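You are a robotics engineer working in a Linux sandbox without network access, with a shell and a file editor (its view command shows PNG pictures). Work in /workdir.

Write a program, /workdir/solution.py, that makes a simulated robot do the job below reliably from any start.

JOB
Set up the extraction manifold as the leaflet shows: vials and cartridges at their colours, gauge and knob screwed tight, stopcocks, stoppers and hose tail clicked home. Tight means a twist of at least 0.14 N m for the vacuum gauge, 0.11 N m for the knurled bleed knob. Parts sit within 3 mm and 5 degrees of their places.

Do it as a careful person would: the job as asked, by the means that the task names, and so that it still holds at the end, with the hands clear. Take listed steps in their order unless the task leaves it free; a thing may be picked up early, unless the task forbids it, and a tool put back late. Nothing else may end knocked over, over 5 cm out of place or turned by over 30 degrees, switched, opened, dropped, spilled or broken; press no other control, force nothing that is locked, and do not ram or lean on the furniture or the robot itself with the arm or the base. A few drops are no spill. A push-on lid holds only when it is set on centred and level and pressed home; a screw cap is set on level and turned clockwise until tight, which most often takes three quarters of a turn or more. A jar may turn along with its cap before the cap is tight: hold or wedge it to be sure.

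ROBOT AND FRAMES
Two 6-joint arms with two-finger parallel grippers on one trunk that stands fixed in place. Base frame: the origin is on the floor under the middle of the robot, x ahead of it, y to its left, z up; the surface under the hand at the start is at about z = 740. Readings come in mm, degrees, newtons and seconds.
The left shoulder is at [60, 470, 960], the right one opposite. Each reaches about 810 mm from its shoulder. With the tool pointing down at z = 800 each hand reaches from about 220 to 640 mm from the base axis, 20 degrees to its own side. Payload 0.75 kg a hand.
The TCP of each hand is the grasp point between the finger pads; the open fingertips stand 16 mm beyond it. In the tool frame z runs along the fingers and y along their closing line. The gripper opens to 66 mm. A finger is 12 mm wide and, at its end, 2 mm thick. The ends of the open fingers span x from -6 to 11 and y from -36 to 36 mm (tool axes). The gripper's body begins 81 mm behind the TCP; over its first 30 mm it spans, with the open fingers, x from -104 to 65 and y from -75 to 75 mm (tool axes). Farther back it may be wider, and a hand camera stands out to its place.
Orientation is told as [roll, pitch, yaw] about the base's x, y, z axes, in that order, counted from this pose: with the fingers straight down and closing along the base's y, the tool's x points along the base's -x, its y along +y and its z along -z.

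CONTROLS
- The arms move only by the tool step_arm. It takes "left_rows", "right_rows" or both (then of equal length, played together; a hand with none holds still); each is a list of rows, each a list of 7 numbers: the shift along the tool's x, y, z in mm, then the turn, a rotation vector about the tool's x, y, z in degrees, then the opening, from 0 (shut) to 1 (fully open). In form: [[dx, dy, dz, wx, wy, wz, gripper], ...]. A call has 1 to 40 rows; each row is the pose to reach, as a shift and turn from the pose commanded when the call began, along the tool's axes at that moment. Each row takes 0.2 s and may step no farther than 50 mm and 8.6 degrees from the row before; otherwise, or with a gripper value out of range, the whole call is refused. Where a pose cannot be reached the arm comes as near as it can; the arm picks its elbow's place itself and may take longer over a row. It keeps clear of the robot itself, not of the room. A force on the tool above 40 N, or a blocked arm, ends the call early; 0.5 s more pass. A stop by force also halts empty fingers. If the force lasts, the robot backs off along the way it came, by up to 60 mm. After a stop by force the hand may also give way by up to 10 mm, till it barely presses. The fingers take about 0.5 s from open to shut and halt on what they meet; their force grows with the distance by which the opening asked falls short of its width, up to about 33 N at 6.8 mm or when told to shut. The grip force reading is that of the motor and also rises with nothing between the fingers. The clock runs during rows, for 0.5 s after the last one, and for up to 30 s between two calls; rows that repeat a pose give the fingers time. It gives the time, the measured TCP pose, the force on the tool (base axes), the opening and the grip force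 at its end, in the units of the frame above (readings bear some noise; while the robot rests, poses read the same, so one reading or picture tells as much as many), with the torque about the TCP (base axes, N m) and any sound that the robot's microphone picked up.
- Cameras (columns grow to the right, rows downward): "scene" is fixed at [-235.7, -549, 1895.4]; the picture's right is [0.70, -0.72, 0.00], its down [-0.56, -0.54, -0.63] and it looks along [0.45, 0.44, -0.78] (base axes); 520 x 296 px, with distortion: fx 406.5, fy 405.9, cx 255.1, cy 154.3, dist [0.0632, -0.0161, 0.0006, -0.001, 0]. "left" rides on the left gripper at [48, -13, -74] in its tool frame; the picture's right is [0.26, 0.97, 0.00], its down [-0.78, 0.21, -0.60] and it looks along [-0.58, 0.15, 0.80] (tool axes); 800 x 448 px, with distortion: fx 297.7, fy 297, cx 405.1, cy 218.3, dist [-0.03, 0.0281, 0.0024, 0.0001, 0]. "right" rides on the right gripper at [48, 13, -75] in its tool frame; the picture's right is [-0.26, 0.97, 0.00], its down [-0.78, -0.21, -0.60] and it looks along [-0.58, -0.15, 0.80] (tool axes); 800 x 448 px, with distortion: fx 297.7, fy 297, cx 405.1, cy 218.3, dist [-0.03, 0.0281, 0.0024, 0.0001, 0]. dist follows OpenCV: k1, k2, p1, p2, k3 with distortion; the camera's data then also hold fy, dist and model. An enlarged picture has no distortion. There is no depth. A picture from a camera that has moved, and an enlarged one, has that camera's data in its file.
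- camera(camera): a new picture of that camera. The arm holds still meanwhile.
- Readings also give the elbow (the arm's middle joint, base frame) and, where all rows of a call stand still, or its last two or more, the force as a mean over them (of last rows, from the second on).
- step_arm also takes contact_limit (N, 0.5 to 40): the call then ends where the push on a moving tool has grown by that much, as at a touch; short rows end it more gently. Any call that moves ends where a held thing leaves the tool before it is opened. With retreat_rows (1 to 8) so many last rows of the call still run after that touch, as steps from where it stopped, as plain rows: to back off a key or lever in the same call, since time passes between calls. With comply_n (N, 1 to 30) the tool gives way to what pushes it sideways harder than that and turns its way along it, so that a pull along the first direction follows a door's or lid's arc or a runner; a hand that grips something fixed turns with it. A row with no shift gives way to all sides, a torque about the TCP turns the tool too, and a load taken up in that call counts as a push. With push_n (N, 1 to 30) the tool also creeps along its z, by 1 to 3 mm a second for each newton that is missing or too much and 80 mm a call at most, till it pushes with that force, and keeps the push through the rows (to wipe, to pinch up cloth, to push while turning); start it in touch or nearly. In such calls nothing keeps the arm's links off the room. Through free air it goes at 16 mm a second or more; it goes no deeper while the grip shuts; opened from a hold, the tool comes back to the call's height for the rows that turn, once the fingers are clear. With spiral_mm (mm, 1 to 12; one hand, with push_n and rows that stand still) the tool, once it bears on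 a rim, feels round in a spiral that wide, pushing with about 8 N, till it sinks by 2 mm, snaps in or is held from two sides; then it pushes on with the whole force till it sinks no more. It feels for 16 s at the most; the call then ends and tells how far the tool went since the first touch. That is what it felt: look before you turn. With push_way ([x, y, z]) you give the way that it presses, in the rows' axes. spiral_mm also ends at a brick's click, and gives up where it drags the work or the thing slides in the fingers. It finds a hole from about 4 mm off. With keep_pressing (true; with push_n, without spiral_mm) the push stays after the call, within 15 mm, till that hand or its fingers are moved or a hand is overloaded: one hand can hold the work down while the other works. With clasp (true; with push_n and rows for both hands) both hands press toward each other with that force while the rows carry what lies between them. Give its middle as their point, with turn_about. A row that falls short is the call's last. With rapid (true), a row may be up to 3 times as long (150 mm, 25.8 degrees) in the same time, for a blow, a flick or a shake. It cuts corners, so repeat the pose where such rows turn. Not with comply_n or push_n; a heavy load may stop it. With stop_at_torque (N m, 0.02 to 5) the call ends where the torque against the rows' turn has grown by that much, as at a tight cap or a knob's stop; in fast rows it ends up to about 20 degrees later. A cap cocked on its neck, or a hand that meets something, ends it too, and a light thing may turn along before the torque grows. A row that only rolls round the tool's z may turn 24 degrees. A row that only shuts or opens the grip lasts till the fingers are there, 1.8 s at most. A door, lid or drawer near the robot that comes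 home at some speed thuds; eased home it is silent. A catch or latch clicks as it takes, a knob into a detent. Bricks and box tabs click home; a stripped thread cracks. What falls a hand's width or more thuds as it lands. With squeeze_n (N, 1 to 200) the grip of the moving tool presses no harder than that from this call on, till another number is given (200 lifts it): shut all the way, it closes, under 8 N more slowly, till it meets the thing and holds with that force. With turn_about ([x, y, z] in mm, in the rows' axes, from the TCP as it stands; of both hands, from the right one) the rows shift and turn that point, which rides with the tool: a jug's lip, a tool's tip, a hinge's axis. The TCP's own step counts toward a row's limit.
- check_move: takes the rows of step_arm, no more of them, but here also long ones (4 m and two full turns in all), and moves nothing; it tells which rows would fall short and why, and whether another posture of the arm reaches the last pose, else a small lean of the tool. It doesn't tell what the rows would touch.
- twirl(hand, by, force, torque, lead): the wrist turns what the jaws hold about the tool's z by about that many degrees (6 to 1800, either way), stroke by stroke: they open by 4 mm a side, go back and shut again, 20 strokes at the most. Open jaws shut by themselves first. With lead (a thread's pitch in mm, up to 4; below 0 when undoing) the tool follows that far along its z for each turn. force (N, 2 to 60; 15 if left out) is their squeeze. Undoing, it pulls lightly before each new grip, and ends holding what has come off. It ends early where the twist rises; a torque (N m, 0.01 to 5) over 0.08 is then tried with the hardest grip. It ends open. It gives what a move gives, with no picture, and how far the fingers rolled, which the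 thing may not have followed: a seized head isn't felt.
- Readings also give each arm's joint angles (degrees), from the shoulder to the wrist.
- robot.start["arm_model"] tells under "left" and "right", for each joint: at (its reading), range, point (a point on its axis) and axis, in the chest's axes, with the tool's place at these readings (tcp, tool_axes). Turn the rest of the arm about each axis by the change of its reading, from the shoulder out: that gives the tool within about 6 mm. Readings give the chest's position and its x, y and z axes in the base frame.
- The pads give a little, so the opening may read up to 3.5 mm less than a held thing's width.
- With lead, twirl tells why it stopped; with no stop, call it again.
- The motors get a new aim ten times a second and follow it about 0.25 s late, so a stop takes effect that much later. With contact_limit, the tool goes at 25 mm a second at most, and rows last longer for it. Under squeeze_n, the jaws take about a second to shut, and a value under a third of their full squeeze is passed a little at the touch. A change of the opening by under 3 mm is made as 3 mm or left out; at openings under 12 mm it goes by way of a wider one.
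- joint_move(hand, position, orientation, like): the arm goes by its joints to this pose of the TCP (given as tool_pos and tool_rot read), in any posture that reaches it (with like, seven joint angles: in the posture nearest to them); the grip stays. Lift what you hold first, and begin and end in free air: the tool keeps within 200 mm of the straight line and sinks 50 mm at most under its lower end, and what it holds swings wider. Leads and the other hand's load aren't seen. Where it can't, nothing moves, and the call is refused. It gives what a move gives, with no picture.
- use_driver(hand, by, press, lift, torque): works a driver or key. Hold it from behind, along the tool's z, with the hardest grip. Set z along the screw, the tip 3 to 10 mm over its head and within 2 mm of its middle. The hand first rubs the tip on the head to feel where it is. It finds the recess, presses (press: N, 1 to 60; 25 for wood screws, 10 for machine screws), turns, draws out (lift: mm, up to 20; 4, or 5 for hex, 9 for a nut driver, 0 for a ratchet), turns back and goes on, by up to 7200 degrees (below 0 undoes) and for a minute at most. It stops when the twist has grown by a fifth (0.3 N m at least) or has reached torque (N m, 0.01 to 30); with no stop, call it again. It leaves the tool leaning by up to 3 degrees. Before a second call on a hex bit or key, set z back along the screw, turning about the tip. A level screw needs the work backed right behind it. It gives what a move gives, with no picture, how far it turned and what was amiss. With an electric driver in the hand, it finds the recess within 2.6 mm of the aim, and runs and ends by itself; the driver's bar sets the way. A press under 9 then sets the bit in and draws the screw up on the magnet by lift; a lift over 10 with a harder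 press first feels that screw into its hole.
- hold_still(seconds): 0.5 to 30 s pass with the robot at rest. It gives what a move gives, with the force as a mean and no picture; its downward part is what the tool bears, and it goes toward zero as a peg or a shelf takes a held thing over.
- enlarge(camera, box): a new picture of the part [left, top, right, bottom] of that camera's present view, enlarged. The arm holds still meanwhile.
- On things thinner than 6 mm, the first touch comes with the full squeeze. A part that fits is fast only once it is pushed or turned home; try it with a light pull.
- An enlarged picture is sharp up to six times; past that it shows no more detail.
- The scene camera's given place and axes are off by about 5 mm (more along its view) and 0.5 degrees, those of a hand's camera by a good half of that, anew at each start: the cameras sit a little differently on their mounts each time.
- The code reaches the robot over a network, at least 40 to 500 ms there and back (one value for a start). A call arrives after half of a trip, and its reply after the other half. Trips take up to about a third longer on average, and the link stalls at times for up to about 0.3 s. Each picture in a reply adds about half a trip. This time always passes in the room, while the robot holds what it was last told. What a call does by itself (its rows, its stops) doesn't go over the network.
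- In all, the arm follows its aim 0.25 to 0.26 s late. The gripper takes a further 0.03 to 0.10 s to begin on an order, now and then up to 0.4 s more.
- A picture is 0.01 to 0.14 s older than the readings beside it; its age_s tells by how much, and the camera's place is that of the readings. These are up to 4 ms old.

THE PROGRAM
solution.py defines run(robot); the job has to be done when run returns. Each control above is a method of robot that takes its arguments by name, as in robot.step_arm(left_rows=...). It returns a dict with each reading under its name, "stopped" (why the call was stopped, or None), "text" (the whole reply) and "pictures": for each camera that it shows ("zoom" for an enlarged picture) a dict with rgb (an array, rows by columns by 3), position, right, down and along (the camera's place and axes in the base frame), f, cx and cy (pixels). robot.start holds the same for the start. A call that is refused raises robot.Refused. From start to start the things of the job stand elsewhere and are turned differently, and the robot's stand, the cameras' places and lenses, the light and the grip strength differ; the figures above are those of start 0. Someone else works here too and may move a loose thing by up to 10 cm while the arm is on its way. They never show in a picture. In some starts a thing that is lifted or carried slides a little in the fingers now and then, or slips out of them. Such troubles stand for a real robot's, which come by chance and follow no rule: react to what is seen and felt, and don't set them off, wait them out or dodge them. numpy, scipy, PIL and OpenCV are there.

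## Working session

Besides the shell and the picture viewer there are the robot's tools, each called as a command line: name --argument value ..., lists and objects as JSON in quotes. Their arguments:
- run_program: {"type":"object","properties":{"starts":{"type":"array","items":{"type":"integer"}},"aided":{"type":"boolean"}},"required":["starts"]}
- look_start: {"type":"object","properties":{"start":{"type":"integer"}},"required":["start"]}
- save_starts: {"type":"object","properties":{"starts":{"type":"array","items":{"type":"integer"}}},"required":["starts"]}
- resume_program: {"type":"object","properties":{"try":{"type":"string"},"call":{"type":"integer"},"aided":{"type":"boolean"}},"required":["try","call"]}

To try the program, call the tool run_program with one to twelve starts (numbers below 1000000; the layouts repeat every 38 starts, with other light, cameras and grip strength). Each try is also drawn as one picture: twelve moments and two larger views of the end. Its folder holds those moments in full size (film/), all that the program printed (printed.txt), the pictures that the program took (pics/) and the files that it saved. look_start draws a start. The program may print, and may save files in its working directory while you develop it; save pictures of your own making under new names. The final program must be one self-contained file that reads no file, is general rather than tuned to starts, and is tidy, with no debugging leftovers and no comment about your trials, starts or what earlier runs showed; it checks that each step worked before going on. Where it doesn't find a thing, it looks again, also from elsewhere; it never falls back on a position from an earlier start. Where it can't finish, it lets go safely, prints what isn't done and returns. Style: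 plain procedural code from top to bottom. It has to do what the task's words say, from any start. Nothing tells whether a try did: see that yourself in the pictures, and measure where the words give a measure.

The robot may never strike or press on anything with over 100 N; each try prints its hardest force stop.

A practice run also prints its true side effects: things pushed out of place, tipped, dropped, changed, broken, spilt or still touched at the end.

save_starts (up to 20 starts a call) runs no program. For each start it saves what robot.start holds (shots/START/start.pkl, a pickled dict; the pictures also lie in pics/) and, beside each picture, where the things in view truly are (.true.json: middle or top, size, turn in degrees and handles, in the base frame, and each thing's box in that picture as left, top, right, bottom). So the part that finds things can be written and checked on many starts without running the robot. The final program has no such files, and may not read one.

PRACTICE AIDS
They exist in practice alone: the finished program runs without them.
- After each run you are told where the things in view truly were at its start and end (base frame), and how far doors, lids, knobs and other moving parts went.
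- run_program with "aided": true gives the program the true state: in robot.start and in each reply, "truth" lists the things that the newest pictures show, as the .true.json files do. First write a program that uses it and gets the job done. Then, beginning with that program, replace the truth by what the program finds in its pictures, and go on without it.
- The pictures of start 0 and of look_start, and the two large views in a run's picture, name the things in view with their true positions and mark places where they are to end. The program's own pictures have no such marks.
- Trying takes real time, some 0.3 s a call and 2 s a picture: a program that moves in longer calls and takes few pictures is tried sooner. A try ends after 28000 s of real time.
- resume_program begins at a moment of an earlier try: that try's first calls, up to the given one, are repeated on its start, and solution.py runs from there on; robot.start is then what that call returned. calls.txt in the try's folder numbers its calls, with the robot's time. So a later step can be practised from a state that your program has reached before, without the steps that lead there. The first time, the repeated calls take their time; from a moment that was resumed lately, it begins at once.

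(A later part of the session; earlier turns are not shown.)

```bash
cd /workdir && cat src/00_head.py src/10_maths.py src/20_shapes.py
```

```text
"""Sets up the extraction manifold: fittings, carrier, vials, cover, stoppers, stopcocks, cartridges."""
from functools import lru_cache
from types import SimpleNamespace as Record

import cv2
import numpy as np
from scipy.spatial.transform import Rotation

S = Record()  # all that is known of the robot and the bench; run() fills it


class Trouble(Exception):
    """A step did not work out."""


# ------------------------------------------------------------------ poses (4 x 4, mm and radians)

DEG = np.pi / 180
EX, EY, EZ = np.eye(3)


def unit(v):
    v = np.asarray(v, float)
    return v / (np.linalg.norm(v, axis=-1, keepdims=True) + 1e-12)


def norm(v):
    return np.linalg.norm(v, axis=-1)


def dot(a, b):
    return (a * b).sum(-1)


def turn(v):
    """Rotation matrices from rotation vectors."""
    v = np.asarray(v, float)
    if v.ndim == 1:
        return cv2.Rodrigues(v)[0]
    return Rotation.from_rotvec(v.reshape(-1, 3)).as_matrix().reshape(v.shape + (3,))


def turn_vector(R):
    if R.ndim == 2:
        return Rotation.from_matrix(R).as_rotvec()
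    return Rotation.from_matrix(R.reshape(-1, 3, 3)).as_rotvec().reshape(R.shape[:-1])


def about(axis, angle):
    """Rotation matrices about the x (0), y (1) or z (2) axis."""
    c, s = np.cos(angle), np.sin(angle)
    R = np.zeros(np.shape(angle) + (3, 3))
    i, j = (axis + 1) % 3, (axis + 2) % 3
    R[..., axis, axis] = 1
    R[..., i, i] = R[..., j, j] = c
    R[..., j, i], R[..., i, j] = s, -s
    return R


def pose(R=np.eye(3), p=np.zeros(3)):
    R, p = np.asarray(R, float), np.asarray(p, float)
    T = np.zeros(np.broadcast_shapes(R.shape[:-2], p.shape[:-1]) + (4, 4))
    T[..., :3, :3], T[..., :3, 3], T[..., 3, 3] = R, p, 1
    return T


def shift(x, y, z):
    return pose(p=[x, y, z])


def level(x, y, z, yaw):
    return pose(about(2, yaw), np.stack(np.broadcast_arrays(x, y, z), -1))


def yaw_of(T):
    return np.arctan2(T[..., 1, 0], T[..., 0, 0])


def inv(T):
    R = np.swapaxes(T[..., :3, :3], -1, -2)
    return pose(R, -(R @ T[..., :3, 3:])[..., 0])


def apply(T, X):
    """Points X (n x 3, or one point) carried by the pose or poses T."""
    X = np.asarray(X, float)
    if X.ndim == 1:
        return T[..., :3, :3] @ X + T[..., :3, 3]
    return X @ np.swapaxes(T[..., :3, :3], -1, -2) + T[..., None, :3, 3]


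def nudge(d):
    """A pose from a shift and a rotation vector."""
    d = np.asarray(d, float)
    return pose(turn(d[..., 3:]), d[..., :3])


def gap(A, B):
    """The shift and rotation vector that lead from A to B, in A's axes."""
    D = inv(A) @ B
    return np.concatenate([D[..., :3, 3], turn_vector(D[..., :3, :3])], -1)


def wrap(a):
    return (a + np.pi) % (2 * np.pi) - np.pi


def angle_between(a, b):
    return np.arccos(np.clip(dot(unit(a), unit(b)), -1, 1))


def swing(a, b):
    """The least rotation that takes direction a to direction b."""
    axis = np.cross(a, b)
    if norm(axis) < 1e-9:
        axis = np.cross(a, [.36, .48, .8])
    return turn(unit(axis) * angle_between(a, b))


# ------------------------------------------------------------------ the arms' geometry

HANDS = ("left", "right")
OTHER = {"left": "right", "right": "left"}
SIDE = {"left": 1, "right": -1}
SHOULDER = {h: np.array([60., 470. * SIDE[h], 960.]) for h in HANDS}
UPPER_ARM, FOREARM, HAND_LENGTH = np.array([59.55, 0, 300]), 300., 199.7
JOINT_AXES = (2, 1, 1, 2, 1, 2)
TOOL_DOWN = np.diag([-1., 1, -1])
FULL_OPENING = 66.


def chain(hand, q):
    """For joint angles q: a point on each joint's axis, the axes, and the tool's pose."""
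    q = np.asarray(q, float)
    R, frames = np.eye(3), []
    for k, axis in enumerate(JOINT_AXES):
        R = R @ about(axis, q[..., k])
        frames.append(R)
    elbow = SHOULDER[hand] + frames[1] @ UPPER_ARM
    wrist = elbow + FOREARM * frames[2][..., 2]
    shoulder = SHOULDER[hand] + 0 * elbow
    points = np.stack([shoulder, shoulder, elbow, wrist, wrist, wrist], -2)
    axes = np.stack([F[..., axis] for F, axis in zip(frames, JOINT_AXES)], -2)
    return points, axes, pose(R, wrist + HAND_LENGTH * R[..., 2])


def forward(hand, q):
    return chain(hand, q)[2]


def jacobian(hand, q):
    points, axes, T = chain(hand, q)
    return np.vstack([np.cross(axes, T[:3, 3] - points).T, axes.T])


def backward(hand, T):
    """Joint angles for tool poses T, with the wrist bent downward; NaN where out of reach."""
    d = T[..., :3, 3] - HAND_LENGTH * T[..., :3, 2] - SHOULDER[hand]
    upper, slant = norm(UPPER_ARM), np.arctan2(UPPER_ARM[0], UPPER_ARM[2])
    c = (dot(d, d) - upper ** 2 - FOREARM ** 2) / (2 * upper * FOREARM)
    bend = np.arccos(np.where(abs(c) <= 1, c, np.nan))
    waist = np.arctan2(d[..., 1], d[..., 0])
    lean = (np.arctan2(np.hypot(d[..., 0], d[..., 1]), d[..., 2]) - slant
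            - np.arctan2(FOREARM * np.sin(bend), upper + FOREARM * np.cos(bend)))
    M = about(1, -(lean + bend + slant)) @ about(2, -waist) @ T[..., :3, :3]
    return np.stack([waist, lean, bend + slant, np.arctan2(M[..., 1, 2], M[..., 0, 2]),
                     np.arccos(np.clip(M[..., 2, 2], -1, 1)), np.arctan2(M[..., 2, 1], -M[..., 2, 0])], -1)


def flipped(q):
    """The same tool pose with the wrist bent the other way."""
    return np.concatenate([q[..., :3], wrap(q[..., 3:4] + np.pi), -q[..., 4:5], wrap(q[..., 5:] + np.pi)], -1)


def backward_near(hand, T, near):
    q = backward(hand, T)
    other = flipped(q)
    return np.where((norm(wrap(q - near)) <= norm(wrap(other - near)))[..., None], q, other)


def weight_torque(hand, q):
    """Roughly what the arm's own weight asks of each joint, in N m."""
    points, axes, T = chain(hand, q)
    shoulder, elbow, wrist = points[..., 1, :], points[..., 2, :], points[..., 3, :]
    masses = ((.8, (shoulder + elbow) / 2, 2), (.6, .45 * elbow + .55 * wrist, 3),
              (.9, wrist + 80 * T[..., :3, 2] - 10 * T[..., :3, 0], 6))
    torque = 0
    for kg, centre, carriers in masses:
        lever = centre[..., None, :] - points
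        moment = lever[..., 0] * axes[..., 1] - lever[..., 1] * axes[..., 0]
        torque = torque + kg * .00981 * moment * (np.arange(6) < carriers)
    return torque


# ------------------------------------------------------------------ the shapes of things

TABLE = 740.
COLOUR_PLACES = {"red": -84., "yellow": -40., "green": 40., "blue": 84.}
CIRCLE = 1.002 * np.stack([np.cos(np.arange(36) * 10 * DEG), np.sin(np.arange(36) * 10 * DEG)], 1)


def piece(stuff, *layers):
    """A convex piece of one material (None: not looked for), spanned by outlines (n x 2) at heights."""
    points = np.vstack([np.c_[outline, np.full(len(outline), z)] for outline, z in layers])
    least, most = points.min(0), points.max(0)
    return Record(stuff=stuff, points=points, low=least[2], high=most[2], least=least, most=most, middle=(least + most) / 2,
                  half=(most - least) / 2, round=len(layers[0][0]) == len(CIRCLE), solid=most[2] > least[2])


def hollow(outline):
    """A piece that is seen but not touched."""
    outline.solid = False
    return outline


def drum(stuff, *profile, at=(0, 0)):
    """A round piece from pairs of radius and height."""
    return piece(stuff, *[(CIRCLE * radius + at, z) for radius, z in profile])


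def oblong(length, width, at=(0, 0), corner=0.):
    signs = np.array([[1, 1], [-1, 1], [-1, -1], [1, -1]])
    if corner == 0:
        return signs * [length / 2, width / 2] + at
    arc = CIRCLE[0:10:3] * corner + [length / 2 - corner, width / 2 - corner]
    return np.vstack([arc * s for s in signs]) + at


def finger(side, width):
    """One finger of a gripper that is so far open, in the tool's frame: its blade and its knuckle."""
    def layer(x0, x1, y0, y1, z):
        return oblong(x1 - x0, y1 - y0, ((x0 + x1) / 2, side * (width + y0 + y1) / 2)), z
    waist = layer(-21.3, 18, 5, 25.7, -38)
    knuckle = [layer(-26, 21.6 + 12 * np.cos(a), 6, 31, -57 - 12 * np.sin(a)) for a in np.arange(-3, 3) * .5]
    return [piece("black", layer(-2.7, 7.2, -.1, 1.7, 16.5), waist), piece("black", layer(-21.3, 10, 5, 25.7, -38), *knuckle)]


def plate(stuff, length, width, low, high, bevel, corner=0., at=(0, 0)):
    inner, outer = oblong(length - 2 * bevel, width - 2 * bevel, at, corner), oblong(length, width, at, corner)
    return piece(stuff, (inner, low), (outer, low + bevel), (outer, high - bevel), (inner, high))


def colour_squares(length, width, y, z):
    return [piece(colour, (oblong(length, width, (x, y)), z)) for colour, x in COLOUR_PLACES.items()]


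def block(length, width, low, high, at=(0, 0), stuff=None):
    return piece(stuff, (oblong(length, width, at), low), (oblong(length, width, at), high))


def lattice(length, width, columns, rows, at=(0, 0), rim=False):
    points = np.stack(np.meshgrid(np.linspace(-.5, .5, columns), np.linspace(-.5, .5, rows)), -1).reshape(-1, 2)
    return points[(abs(points).max(1) > .49) | (not rim)] * [length, width] + at


PORTS = {colour: (x, 0.) for colour, x in COLOUR_PLACES.items()}
SPARE_PORTS = [(-62., 36.), (62., 36.)]
STUDS = {"gauge": (180.2, 28.2), "knob": (162.2, -32.1), "hose tail": (208.2, -32.1)}
TRAY_HOLES = [(x, y) for y in (90, 30) for x in (-66, -22, 22, 66)] + [(-66, -30), (-22, -30)]
TRAY_PEGS = [(50, -75), (-66, -88), (-16, -88)]
TRAY_TOP, BLOCK_TOP, RIM, COVER_TOP, COVER_UNDERSIDE, PORT_TOP, CARRIER_TOP = 18., 38.5, 115., 38., 26., 48., 42.


def spigot(stuff, length):
    return drum(stuff, (1.5, 0), (2.35, .9), (2.35, length))


def cartridge(colour):
    return [drum(colour, (11.45, 42.8), (11.45, 69.8)), drum("pale", (11.25, 10), (11.25, 42.8)), spigot("pale", 10),
            drum("clear", (11.25, 69.8), (11.25, 83.4)), drum("clear", (13.5, 83.4), (13.5, 85))]


def vial(colour):
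    return [drum(colour, (14.3, 43), (14.3, 77)), drum("clear", (14, 0), (14, 43)), drum("clear", (14, 77), (14, 92))]


SHAPES = {
    "chamber": [piece("block", *[(oblong(108 - 2 * b, 110 - 2 * b, (174, 0), 1.5), z) for b, z in ((0, -1), (0, 35.6), (2.9, 38.5))]),
                *[drum("brass", (3.85, BLOCK_TOP), (3.85, 48.1), (2.5, 49.5), at=STUDS[k]) for k in ("gauge", "knob")],
                drum("clear", (2.9, BLOCK_TOP), (2.9, 47.1), (1.9, 48.1), at=STUDS["hose tail"]),
                hollow(plate("clear", 240, 110, -1.5, 113.5, 1.1, 4.5)),
                block(240, 110, 0, 5), *[block(240, 5, 0, RIM, (0, y)) for y in (-52.5, 52.5)],
                *[block(5, 110, 0, RIM, (x, 0)) for x in (-117.5, 117.5)]],
    "cover": [plate("white", 240, 110, COVER_UNDERSIDE, COVER_TOP, 1.8), *colour_squares(26, 24, -36, COVER_TOP + .1),
              drum("black", (11.9, COVER_TOP + .2), (11.9, 61.5), (9.5, 64)),
              *[drum("hole", (2.6, COVER_TOP + 8.7), at=at) for at in [*PORTS.values(), *SPARE_PORTS]],
              *[drum(None, (6, COVER_TOP), (6, PORT_TOP), at=at) for at in [*PORTS.values(), *SPARE_PORTS]],
              block(220, 90, 0, COVER_UNDERSIDE)],
    "carrier": [plate("white", 220, 90, CARRIER_TOP - .8, CARRIER_TOP, .3, 6), *colour_squares(26, 18, -31, CARRIER_TOP + .01),
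                drum("pale", (9, CARRIER_TOP + .02), (9, 94), (7, 96)), block(220, 90, 0, CARRIER_TOP)],
    "tray": [plate("tray", 180, 240, 3.6, TRAY_TOP, .1, 8), *[drum("black", (3.05, TRAY_TOP - 1.2), at=at) for at in TRAY_HOLES],
             block(180, 240, 0, 4),
             *[drum(None, (3, TRAY_TOP), (3, TRAY_TOP + 10), at=at) for at in TRAY_PEGS]],
    "leaflet": [block(420, 297, -1, 0, stuff="pale"), block(420, 297, -70, -1)],
    "stopcock": [drum("pale", (5.95, 8), (5.95, 37.5), (5.4, 38)), spigot("pale", 8),
                 block(5.2, 4.3, 14.9, 20.1, (0, -8.15), "orange"), block(4, 3.5, 8.5, 26.5, (0, -12.05), "orange")],
    "stopper": [drum("black", (6.5, 8), (6.5, 24.3), (4.8, 26)), spigot("black", 8)],
    "hose tail": [drum("clear", (7.2, 0), (8, .8), (8, 13.6), (7.2, 14.4)), drum("clear", (4, 14.4), (4, 20.3)),
                  *[drum("clear", (5, z), (3.5, z + 5.9)) for z in (20.3, 26.2, 32.1)]],
    "knob": [drum("brass", (12.8, 12.5), (12.8, 22), (10.8, 24)), drum("brass", (8.6, 0), (8.6, 12.5))],
    "gauge": [drum("black", (22, 15.6), (22, 35.7), (20.7, 37)), drum("pale", (19.55, 37.01)), drum("brass", (7.8, 0), (7.8, 15.6))],
    **{colour + " cartridge": cartridge(colour) for colour in COLOUR_PLACES},
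    **{colour + " vial": vial(colour) for colour in COLOUR_PLACES},
}
LEAFLET_LEAN = about(0, 63 * DEG)
# What the large things look like from above: groups of material, weight, height and points.
PATTERNS = {
    "chamber": [("block", 1, BLOCK_TOP, lattice(70, 85, 4, 4, (178, 0))),
                ("table", .7, BLOCK_TOP, np.r_[lattice(70, 150, 3, 2, (180, 0)), lattice(0, 80, 1, 3, (248, 0))]),
                ("brass", .4, BLOCK_TOP + 7, [STUDS["gauge"]]), ("brass", .4, BLOCK_TOP + 7, [STUDS["knob"]]),
                ("glass", .3, 60, lattice(180, 60, 4, 2))],
    "cover": [("white", 1, COVER_TOP, lattice(225, 98, 6, 3, rim=True)),
              ("white", -1, COVER_TOP, lattice(270, 140, 6, 3, rim=True)), ("black", .4, 55, [(0, 0)]),
              *[(colour, .4, COVER_TOP, [(x, -36)]) for colour, x in COLOUR_PLACES.items()]],
    "carrier": [("white", 1, CARRIER_TOP, lattice(208, 78, 6, 3, rim=True)),
                ("white", -1, CARRIER_TOP, lattice(245, 115, 6, 3, rim=True)), ("black", -.8, 55, [(0, 0)]),
                *[(colour, .4, CARRIER_TOP, [(x, -31)]) for colour, x in COLOUR_PLACES.items()]],
    "tray": [("tray", 1, TRAY_TOP, lattice(160, 220, 5, 6)), ("table", .7, TRAY_TOP, lattice(215, 275, 5, 6, rim=True))],
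    "leaflet": [*[("pale", .25, 132.3 + y * np.sin(63 * DEG), lattice(400, 0, 9, 1, (0, y * np.cos(63 * DEG))))
                  for y in (-138, -70, 30, 138)],
                ("table", .5, 0, lattice(400, 0, 9, 1, (0, -82))), ("pale", -.4, 30, lattice(450, 0, 2, 1, (0, -52)))],
}


def rest(kind, name, tilt, roll=0., sunk=0.):
    """A way for a part to rest: its pose over the spot below its middle, with its top leaning toward x."""
    R = about(1, tilt * DEG) @ about(2, roll * DEG)
    X = np.vstack([p.points for p in SHAPES[kind]]) @ R.T
    middle = R @ [0, 0, HEIGHT[kind] / 2]
    return Record(name=name, T=pose(R, [-middle[0], -middle[1], -X[:, 2].min() - sunk]), sunk=sunk,
                  round=tilt in (0, 180) and kind != "stopcock")


def family(kind):
    return kind.split()[-1] if kind.split()[0] in COLOUR_PLACES else kind


PLATES = ("chamber", "tray", "cover", "carrier")
HEIGHT = {kind: max(p.high for p in shape) for kind, shape in SHAPES.items()}
STANCES = {
    "vial": [("upright", 0), ("lying", 90)],
    "cartridge": [("upright", 0), ("plugged", 0, 0, 10), ("lying", 88.3), ("inverted", 180)],
    "stopcock": [("plugged", 0, 0, 8), ("lying", 90, 19), ("lying", 90, 161)],
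    "stopper": [("plugged", 0, 0, 8), ("lying", 90), ("inverted", 180)],
    "gauge": [("upright", 0), ("inverted", 180), ("leaning", 50), ("lying", 90)],
    "knob": [("upright", 0), ("inverted", 180), ("lying", 90), ("leaning", 67)],
    "hose tail": [("upright", 0), ("lying", 90), ("leaning", 97)],
}
RESTS = {kind: [rest(kind, *stance) for stance in STANCES[family(kind)]] for kind in SHAPES if family(kind) in STANCES}
PART_COUNTS = {kind: {"stopcock": 4, "stopper": 2}.get(kind, 1) for kind in RESTS}
```

```bash
cd /workdir && cat src/30_views.py src/40_calib.py
```

```text
# ------------------------------------------------------------------ pictures

TABLE_TINT = np.array([140., 165., 190.])
# For each material, as seen where the table has the tint above: the ranges of
# log brightness, log (red / green) and log (blue / green), and how fast the likeness falls outside them.
MATERIALS = {
    "table": [((4.75, 5.45, .15), (-.21, -.135, .025), (.11, .17, .025))],
    "tray": [((4.45, 4.8, .1), (-.1, -.04, .025), (.06, .12, .025)), ((3.7, 4.45, .12), (-.125, -.06, .02), (.02, .13, .02))],
    "block": [((4.8, 5.25, .12), (-.09, -.02, .025), (.03, .09, .025)), ((4.05, 4.8, .1), (-.13, -.07, .02), (.05, .13, .02))],
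    "white": [((5.15, 6., .2), (-.05, .07, .025), (-.05, .05, .025))],
    "pale": [((4.6, 6., .2), (-.05, .07, .025), (-.06, .04, .025))],
    "clear": [((2., 6., .3), (-.05, .2, .025), (-.2, .04, .025))],
    "ground": [((4.5, 5.45, .12), (-.21, -.135, .025), (.11, .17, .025)), ((4.42, 4.8, .1), (-.1, -.055, .02), (.07, .12, .02))],
    "black": [((2., 4.1, .12), (-.12, .08, .05), (-.05, .16, .05)), ((4.1, 4.45, .08), (-.05, .02, .015), (0, .06, .015))],
    "hole": [((2., 5., .2), (-.1, .1, .06), (-.1, .15, .06))],
    "glass": [((4.5, 5.4, .2), (-.16, -.05, .025), (.02, .1, .025))],
    "red": [((4., 5.4, .2), (.55, 1.6, .15), (-.15, .25, .07))],
    "orange": [((4., 5.4, .2), (.35, .9, .1), (-.8, -.22, .07))],
    "yellow": [((4.3, 5.5, .2), (.05, .3, .07), (-1.8, -.6, .18))],
    "brass": [((2.9, 5.6, .2), (.05, .35, .07), (-1.3, -.35, .12))],
    "green": [((3.8, 5.2, .2), (-1.4, -.45, .12), (-.7, -.2, .1))],
    "blue": [((3.8, 5.2, .2), (-.8, -.2, .1), (.45, 1.2, .1))],
}
STUFF = {name: k for k, name in enumerate(MATERIALS)}
AROUND = np.array([STUFF["table" if name in ("tray", "block") else "ground"] for name in STUFF])


def learn_colours(hand, gain):
    """Tabulates, for a camera with this cast, how much each colour looks like each material."""
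    rgb = np.indices((64, 64, 64), np.float32).reshape(3, -1) * 4 + 1.5
    r, g, b = rgb * np.float32(gain)[:, None] + 12
    tinted = np.maximum(np.clip((250 - rgb.max(0)) / 10, 0, 1), rgb.min(0) < 205)
    tones = np.log((r + g + b) / 3), tinted * np.log(r / g), tinted * np.log(b / g)
    table = []
    for looks in MATERIALS.values():
        beyond = np.min([sum(((t - t.clip(low, high)) / fall) ** 2 for t, (low, high, fall) in zip(tones, ranges))
                         for ranges in looks], 0)
        table.append((255 / (1 + .25 * beyond) ** 2).astype(np.uint8))
    S.gain[hand] = gain
    S.likeness[hand] = np.array(table)


def colour_codes(rgb):
    levels = rgb.astype(np.int32) >> 2
    return levels[..., 0] << 12 | levels[..., 1] << 6 | levels[..., 2]


def suits(hand, codes, inner, outer):
    """From -1 to 1: how much more colours look like the inner material than like the outer one."""
    return (S.likeness[hand][inner, codes] - S.likeness[hand][outer, codes].astype(np.float32)) / 255


def make_view(hand, picture, q, width):
    """A picture without distortion, with the arm's state and a mask of the fingers."""
    rgb, f = np.ascontiguousarray(picture["rgb"]), float(picture["f"])
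    centre = np.array([picture["cx"], picture["cy"]], float)
    blank = np.zeros(rgb.shape[:2], np.uint8)
    if np.any(picture.get("dist", 0)):
        lens, plain = (np.array([[f, 0, centre[0]], [0, fy, centre[1]], [0, 0, 1]]) for fy in (picture.get("fy", f), f))
        maps = cv2.initUndistortRectifyMap(lens, np.array(picture["dist"], float), None, plain, blank.shape[::-1], cv2.CV_32F)
        rgb = cv2.remap(rgb, *maps, cv2.INTER_CUBIC, borderMode=cv2.BORDER_REPLICATE)
        blank = cv2.remap(blank, *maps, cv2.INTER_NEAREST, borderValue=1)
    view = Record(hand=hand, rgb=rgb, blank=blank, f=f, centre=centre, q=np.array(q), width=width, maps={})
    view.hidden = finger_mask(view, (-1, 1), 3)
    return view


def pixels(view, X):
    """Where points, given in the camera's frame, lie in the picture."""
    return X[..., :2] / np.maximum(X[..., 2:], 1.) * view.f + view.centre


def sample(image, uv):
    uv = np.asarray(uv, np.float32)
    flat = uv.reshape(-1, uv.shape[-2], 2)
    values = cv2.remap(image, flat[..., 0], flat[..., 1], cv2.INTER_LINEAR, borderMode=cv2.BORDER_REPLICATE)
    return values.reshape(uv.shape[:-1] + image.shape[2:])


def look_up(image, uv, outside):
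    u, v = np.moveaxis(np.rint(uv).astype(int), -1, 0)
    inside = (u >= 2) & (u < image.shape[1] - 2) & (v >= 2) & (v < image.shape[0] - 2)
    return np.where(inside, image[v * inside, u * inside], outside)


def back_to_front(pieces, eye):
    least, most = np.array([p.least for p in pieces]), np.array([p.most for p in pieces])
    beyond = least[:, None] >= most - .005
    before = (beyond & (eye > most)).any(2) | (beyond.transpose(1, 0, 2) & (eye < least)).any(2)
    before = before & ~before.T | ((most[:, 2] == least[:, 2]) & (eye[2] > most[:, 2]))[:, None] & (np.arange(len(pieces)) == 0)
    before[0, 0] = False
    left, order = list(range(len(pieces))), []
    while left:
        order.append(pieces[left.pop(int(before[left][:, left].sum(1).argmin()))])
    return order


def paint(view, T, shape):
    """Draws a shape whose pose in the camera's frame is T: which piece each pixel shows, and their outlines."""
    order = back_to_front([p for p in shape if p.stuff], inv(T)[:3, 3])
    labels, outlines = np.zeros(view.rgb.shape[:2], np.uint8), []
    for p in order:
        X = apply(T, p.points)
        ahead = X[:, 2] > 4
        if ahead.sum() < 3:
            continue
        uv = pixels(view, X[ahead])
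        hull = cv2.convexHull(uv.astype(np.float32), returnPoints=False)[:, 0]
        outlines.append((p.stuff, p.points[ahead][hull], uv[hull]))
        cv2.fillConvexPoly(labels, np.rint(uv[hull].clip(-2e4, 2e4) * 16).astype(np.int32), len(outlines), shift=4)
    return labels, outlines


def finger_mask(view, sides, margin):
    shape = [p for side in sides for p in finger(side, view.width)]
    mask = (paint(view, inv(mount(view.hand)), shape)[0] > 0).astype(np.uint8)
    return cv2.dilate(mask, np.ones((2 * margin + 1,) * 2, np.uint8)) | view.blank


def outline_marks(view, T, shape, spacing):
    """Points along the edges that the shape should show, with their outward normals and both sides' materials."""
    labels, outlines = paint(view, T, shape)
    found = []
    for k, (stuff, X, uv) in enumerate(outlines):
        X, uv = np.vstack([X, X[:1]]), np.vstack([uv, uv[:1]])
        steps = np.diff(uv, axis=0)
        way = np.r_[0, np.cumsum(norm(steps))]
        count = int(np.clip(way[-1] / spacing, 10, 600))
        at = (np.arange(count) + .5) * way[-1] / count
        side = np.minimum(np.searchsorted(way, at) - 1, len(steps) - 1)
        share = ((at - way[side]) / (norm(steps)[side] + 1e-9))[:, None]
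        found.append(np.c_[X[side] * (1 - share) + X[side + 1] * share, unit(steps[side] @ [[0, -1], [1, 0]]),
                           np.full(count, k + 1)])
    found = np.vstack(found) if found else np.zeros((0, 6))
    X, normal, label = found[:, :3], found[:, 3:5], found[:, 5].astype(int)
    uv = pixels(view, apply(T, X))
    inner, outer = look_up(labels, uv - 1.5 * normal, 255), look_up(labels, uv + 1.5 * normal, 255)
    stuffs = np.full(256, -1)
    stuffs[1:len(outlines) + 1] = [STUFF[o[0]] for o in outlines]
    keep = (inner == label) & (outer < label) & (stuffs[inner] != stuffs[outer]) & (look_up(view.hidden, uv, 1) == 0)
    inner, outer = stuffs[inner[keep]], stuffs[outer[keep]]
    return X[keep], uv[keep], normal[keep], inner, np.where(outer < 0, AROUND[inner], outer)


def find_edges(view, T, shape, reach):
    """Seeks each expected edge within reach (pixels) along its normal."""
    X, uv, normal, inner, outer = outline_marks(view, T, shape, max(5., min(reach, 10)))
    edges = Record(X=X, normal=normal, target=uv, weight=np.zeros(len(X)), offset=np.zeros(len(X)))
    if len(X) == 0:
        return edges
    step = max(.5, reach / 12)
    pad, half = max(2, int(round(2.5 / step)) + 1), max(1, int(round(1 / step)))
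    s = np.arange(-int(reach / step) - pad, int(reach / step) + pad + 1) * step
    track = uv[:, None] + normal[:, None] * s[:, None]
    along = (normal @ [[0, 1], [-1, 0]])[:, None] * 1.2
    rgb = sum(sample(view.rgb, track + k * along).astype(np.float32) for k in (-1, 0, 1)) / 3
    fit = suits(view.hand, colour_codes(rgb), inner[:, None], outer[:, None])
    shut = look_up(view.hidden, track, 1) > 0
    rgb *= S.gain[view.hand].astype(np.float32)
    slope, light_slope = (norm((v[:, 2 * half:] - v[:, :-2 * half])[:, pad - half:half - pad]) for v in (rgb, rgb ** 1.5))
    change = np.clip(fit[:, :-2 * pad] - fit[:, 2 * pad:], 0, 1.2) * (fit[:, :-2 * pad] > -.3)
    farther = np.maximum.accumulate(np.pad(slope, ((0, 0), (0, pad + half)))[:, ::-1], 1)[:, ::-1][:, pad + half:]
    outermost = (outer == STUFF["ground"]) * np.select([inner == STUFF["clear"], inner == STUFF["black"]], [1, .45])
    change = np.maximum(change, outermost[:, None] / (1 + (farther / 12) ** 2))
    change = change * ~(shut[:, :-2 * pad] | shut[:, 2 * pad:])
    s = s[pad:-pad]
    best = (change * slope / (slope + 30) / (1 + .5 * (s / reach) ** 2)).argmax(1)
    near = abs(s - s[best][:, None]) <= max(1.6, step)
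    mass = (np.maximum(light_slope - .6 * (light_slope * near).max(1)[:, None], 0) + 1e-9) * near
    edges.offset = (mass * s).sum(1) / mass.sum(1)
    edges.target = uv + normal * edges.offset[:, None]
    edges.weight = np.clip(change[np.arange(len(X)), best] * 2 - .2, 0, 1) * np.clip((slope * near).max(1) / 10 - .5, 0, 1)
    return edges


def edge_equations(view, T, edges):
    """How far the edges lie off, and how that changes with a small shift and turn of the thing in its own axes."""
    X = apply(T, edges.X)
    miss = dot(edges.target - pixels(view, X), edges.normal)
    pull = np.c_[edges.normal, -dot(edges.normal, X[:, :2]) / X[:, 2]] * (view.f / X[:, 2:]) @ T[:3, :3]
    return miss, np.c_[pull, np.cross(edges.X, pull)]


def fit_shape(views, cameras, shape, T, slack, reaches=(12, 6, 3, 2), play=0.):
    """Moves the pose T till the shape's edges meet those in the views.

    slack (6 x 6) is the covariance of T, and play (mm) is by how much the views may disagree. Gives the pose, the share of the edges
    that agree with it in each view, and how firmly they hold it (6 x 6)."""
    first, prior = T, np.linalg.inv(slack)
    for reach in reaches:
        found = [find_edges(v, inv(C) @ T, shape, reach) for v, C in zip(views, cameras)]
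        for scale in (.6 * reach, .3 * reach, .18 * reach, .18 * reach):
            firmness, pull, shares, counts = np.zeros((6, 6)), np.zeros(6), [], []
            for v, C, edges in zip(views, cameras, found):
                miss, J = edge_equations(v, inv(C) @ T, edges)
                w = edges.weight / (1 + (miss / scale) ** 2) ** 1.5 / max(.6, .4 * reach) ** 2
                firmness += J.T @ (J * w[:, None])
                pull += J.T @ (w * miss)
                shares.append((edges.weight * (abs(miss) < 1 + v.f / 900 + play * v.f / norm(T[:3, 3] - C[:3, 3]))).sum() / (len(miss) + 3))
                counts.append(len(miss))
            T = T @ nudge(np.linalg.solve(firmness + prior, pull - prior @ gap(first, T)))
    return Record(T=T, shares=np.array(shares), counts=np.array(counts), firmness=firmness,
                  share=np.dot(shares, counts) / (sum(counts) + 5))


def spread(T, place, angle):
    """The covariance, in T's own axes, of errors that are given along the base's axes (mm and degrees)."""
    R = np.kron(np.eye(2), T[:3, :3])
    return R.T @ np.diag(np.r_[np.broadcast_to(place, 3), np.broadcast_to(angle, 3) * DEG] ** 2) @ R


# ------------------------------------------------------------------ where the hands and cameras truly are

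# For each arm: six joint offsets, three joints' give under weight, and the camera's shift and turn on its mount.
ARM_SLACK = np.r_[np.full(6, 3 * DEG), np.full(3, .25 * DEG), 4, 4, 6, np.full(3, .5 * DEG)]
GIVING_JOINTS = np.eye(6)[[1, 2, 4]]


def joint_errors(hand, q, errors=None):
    errors = S.errors[hand] if errors is None else errors
    return errors[:6] + errors[6:9] @ GIVING_JOINTS * weight_torque(hand, q)


def true_tool(hand, q, errors=None):
    return forward(hand, q + joint_errors(hand, q, errors))


def mount(hand, errors=None):
    """The camera's pose in the tool's frame."""
    return S.given_mount[hand] @ nudge((S.errors[hand] if errors is None else errors)[9:])


def camera_of(view):
    return true_tool(view.hand, view.q) @ mount(view.hand)


def tool_reading(reply, hand):
    R = Rotation.from_euler("xyz", reply[hand + "_tool_rot"], degrees=True).as_matrix() @ TOOL_DOWN
    return pose(R, reply[hand + "_tool_pos"])


def joint_signs(hand):
    return np.array([-SIDE[hand], 1, 1, -SIDE[hand], 1, -SIDE[hand]]) * DEG


def joint_reading(reply, hand):
    """The joint angles that give the tool's pose as it is read."""
    q = np.array(reply[hand + "_joint angles"], float)[[0, 1, 3, 4, 5, 6]] * joint_signs(hand)
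    read = tool_reading(reply, hand)
    weights = np.r_[np.ones(3), np.full(3, 1 / DEG)]
    T = forward(hand, q)
    miss = np.r_[read[:3, 3] - T[:3, 3], turn_vector(read[:3, :3] @ T[:3, :3].T)] * weights
    J = jacobian(hand, q) * weights[:, None]
    return q + np.linalg.solve(J.T @ J + np.eye(6) / DEG ** 2, J.T @ miss)


def picture_pose(picture):
    u, _, v = np.linalg.svd(np.array([picture["right"], picture["down"], picture["along"]], float).T)
    return pose(u @ v, picture["position"])


def note_sighting(view, plate, seen, firmness):
    """Keeps a plate's pose as a camera saw it (plate None: the hand's own fingers), to calibrate with."""
    if plate is None:
        blur = spread(np.eye(4), .1, .3)
    else:
        lever = np.eye(6)
        lever[:3, 3:] = np.cross(np.eye(3), inv(seen)[:3, 3]).T * -1
        blur = lever @ spread(np.eye(4), .25, .07) @ lever.T
    values, axes = np.linalg.eigh(np.linalg.inv(np.linalg.inv(firmness + 1e-6 * np.eye(6)) + blur))
    S.sightings.append(Record(hand=view.hand, q=view.q, plate=plate, seen=seen, stay=plate and plate.stay,
                              weights=(axes * np.sqrt(values.clip(0))).T))


def calibrate(rounds=3):
    """Finds the arms' errors and the plates' poses that best explain all sightings."""
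    stays = list({id(s.stay): s.stay for s in S.sightings if s.plate}.values())
    slot = {id(stay): k for k, stay in enumerate(stays)}
    size = len(ARM_SLACK)
    count = 2 * size + 6 * len(stays)
    for _ in range(rounds):
        normal, pull = np.zeros((count, count)), np.zeros(count)
        for k, hand in enumerate(HANDS):
            own = slice(k * size, (k + 1) * size)
            normal[own, own] += np.diag(ARM_SLACK ** -2)
            pull[own] -= S.errors[hand] / ARM_SLACK ** 2
            group = [s for s in S.sightings if s.hand == hand]
            if not group:
                continue
            q, seen = np.array([s.q for s in group]), np.array([s.seen for s in group])
            loose = np.array([s.plate is not None for s in group])[:, None, None]
            places = np.array([s.stay.T if s.plate else np.eye(4) for s in group])

            def misses(errors):
                return gap(places, np.where(loose, true_tool(hand, q, errors), np.eye(4)) @ mount(hand, errors) @ seen)
            miss = misses(S.errors[hand])
            slopes = np.stack([(misses(S.errors[hand] + d) - miss) / d.sum() for d in np.diag(ARM_SLACK * 1e-3)], -1)
            for s, m, slope in zip(group, miss, slopes):
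                J = np.zeros((6, count))
                J[:, own] = slope
                if s.plate:
                    J[:, 2 * size + 6 * slot[id(s.stay)]:][:, :6] = -np.eye(6)
                J, m = s.weights @ J, s.weights @ m
                s.misfit = norm(m)
                w = 1 / (1 + (s.misfit / 5) ** 2) if _ or S.calibrated else 1 / (1 + s.misfit / 5)
                normal += w * J.T @ J
                pull -= w * J.T @ m
        for k, stay in enumerate(stays):
            own, prior = slice(2 * size + 6 * k, 2 * size + 6 * k + 6), np.linalg.inv(stay.slack)
            normal[own, own] += prior
            pull[own] -= prior @ gap(level(*stay.T[:2, 3], stay.height, yaw_of(stay.T)), stay.T)
        S.doubt = np.linalg.inv(normal)
        step = S.doubt @ pull
        for k, hand in enumerate(HANDS):
            S.errors[hand] = S.errors[hand] + step[k * size:(k + 1) * size]
        for k, stay in enumerate(stays):
            stay.T = stay.T @ nudge(step[2 * size + 6 * k:][:6])
```

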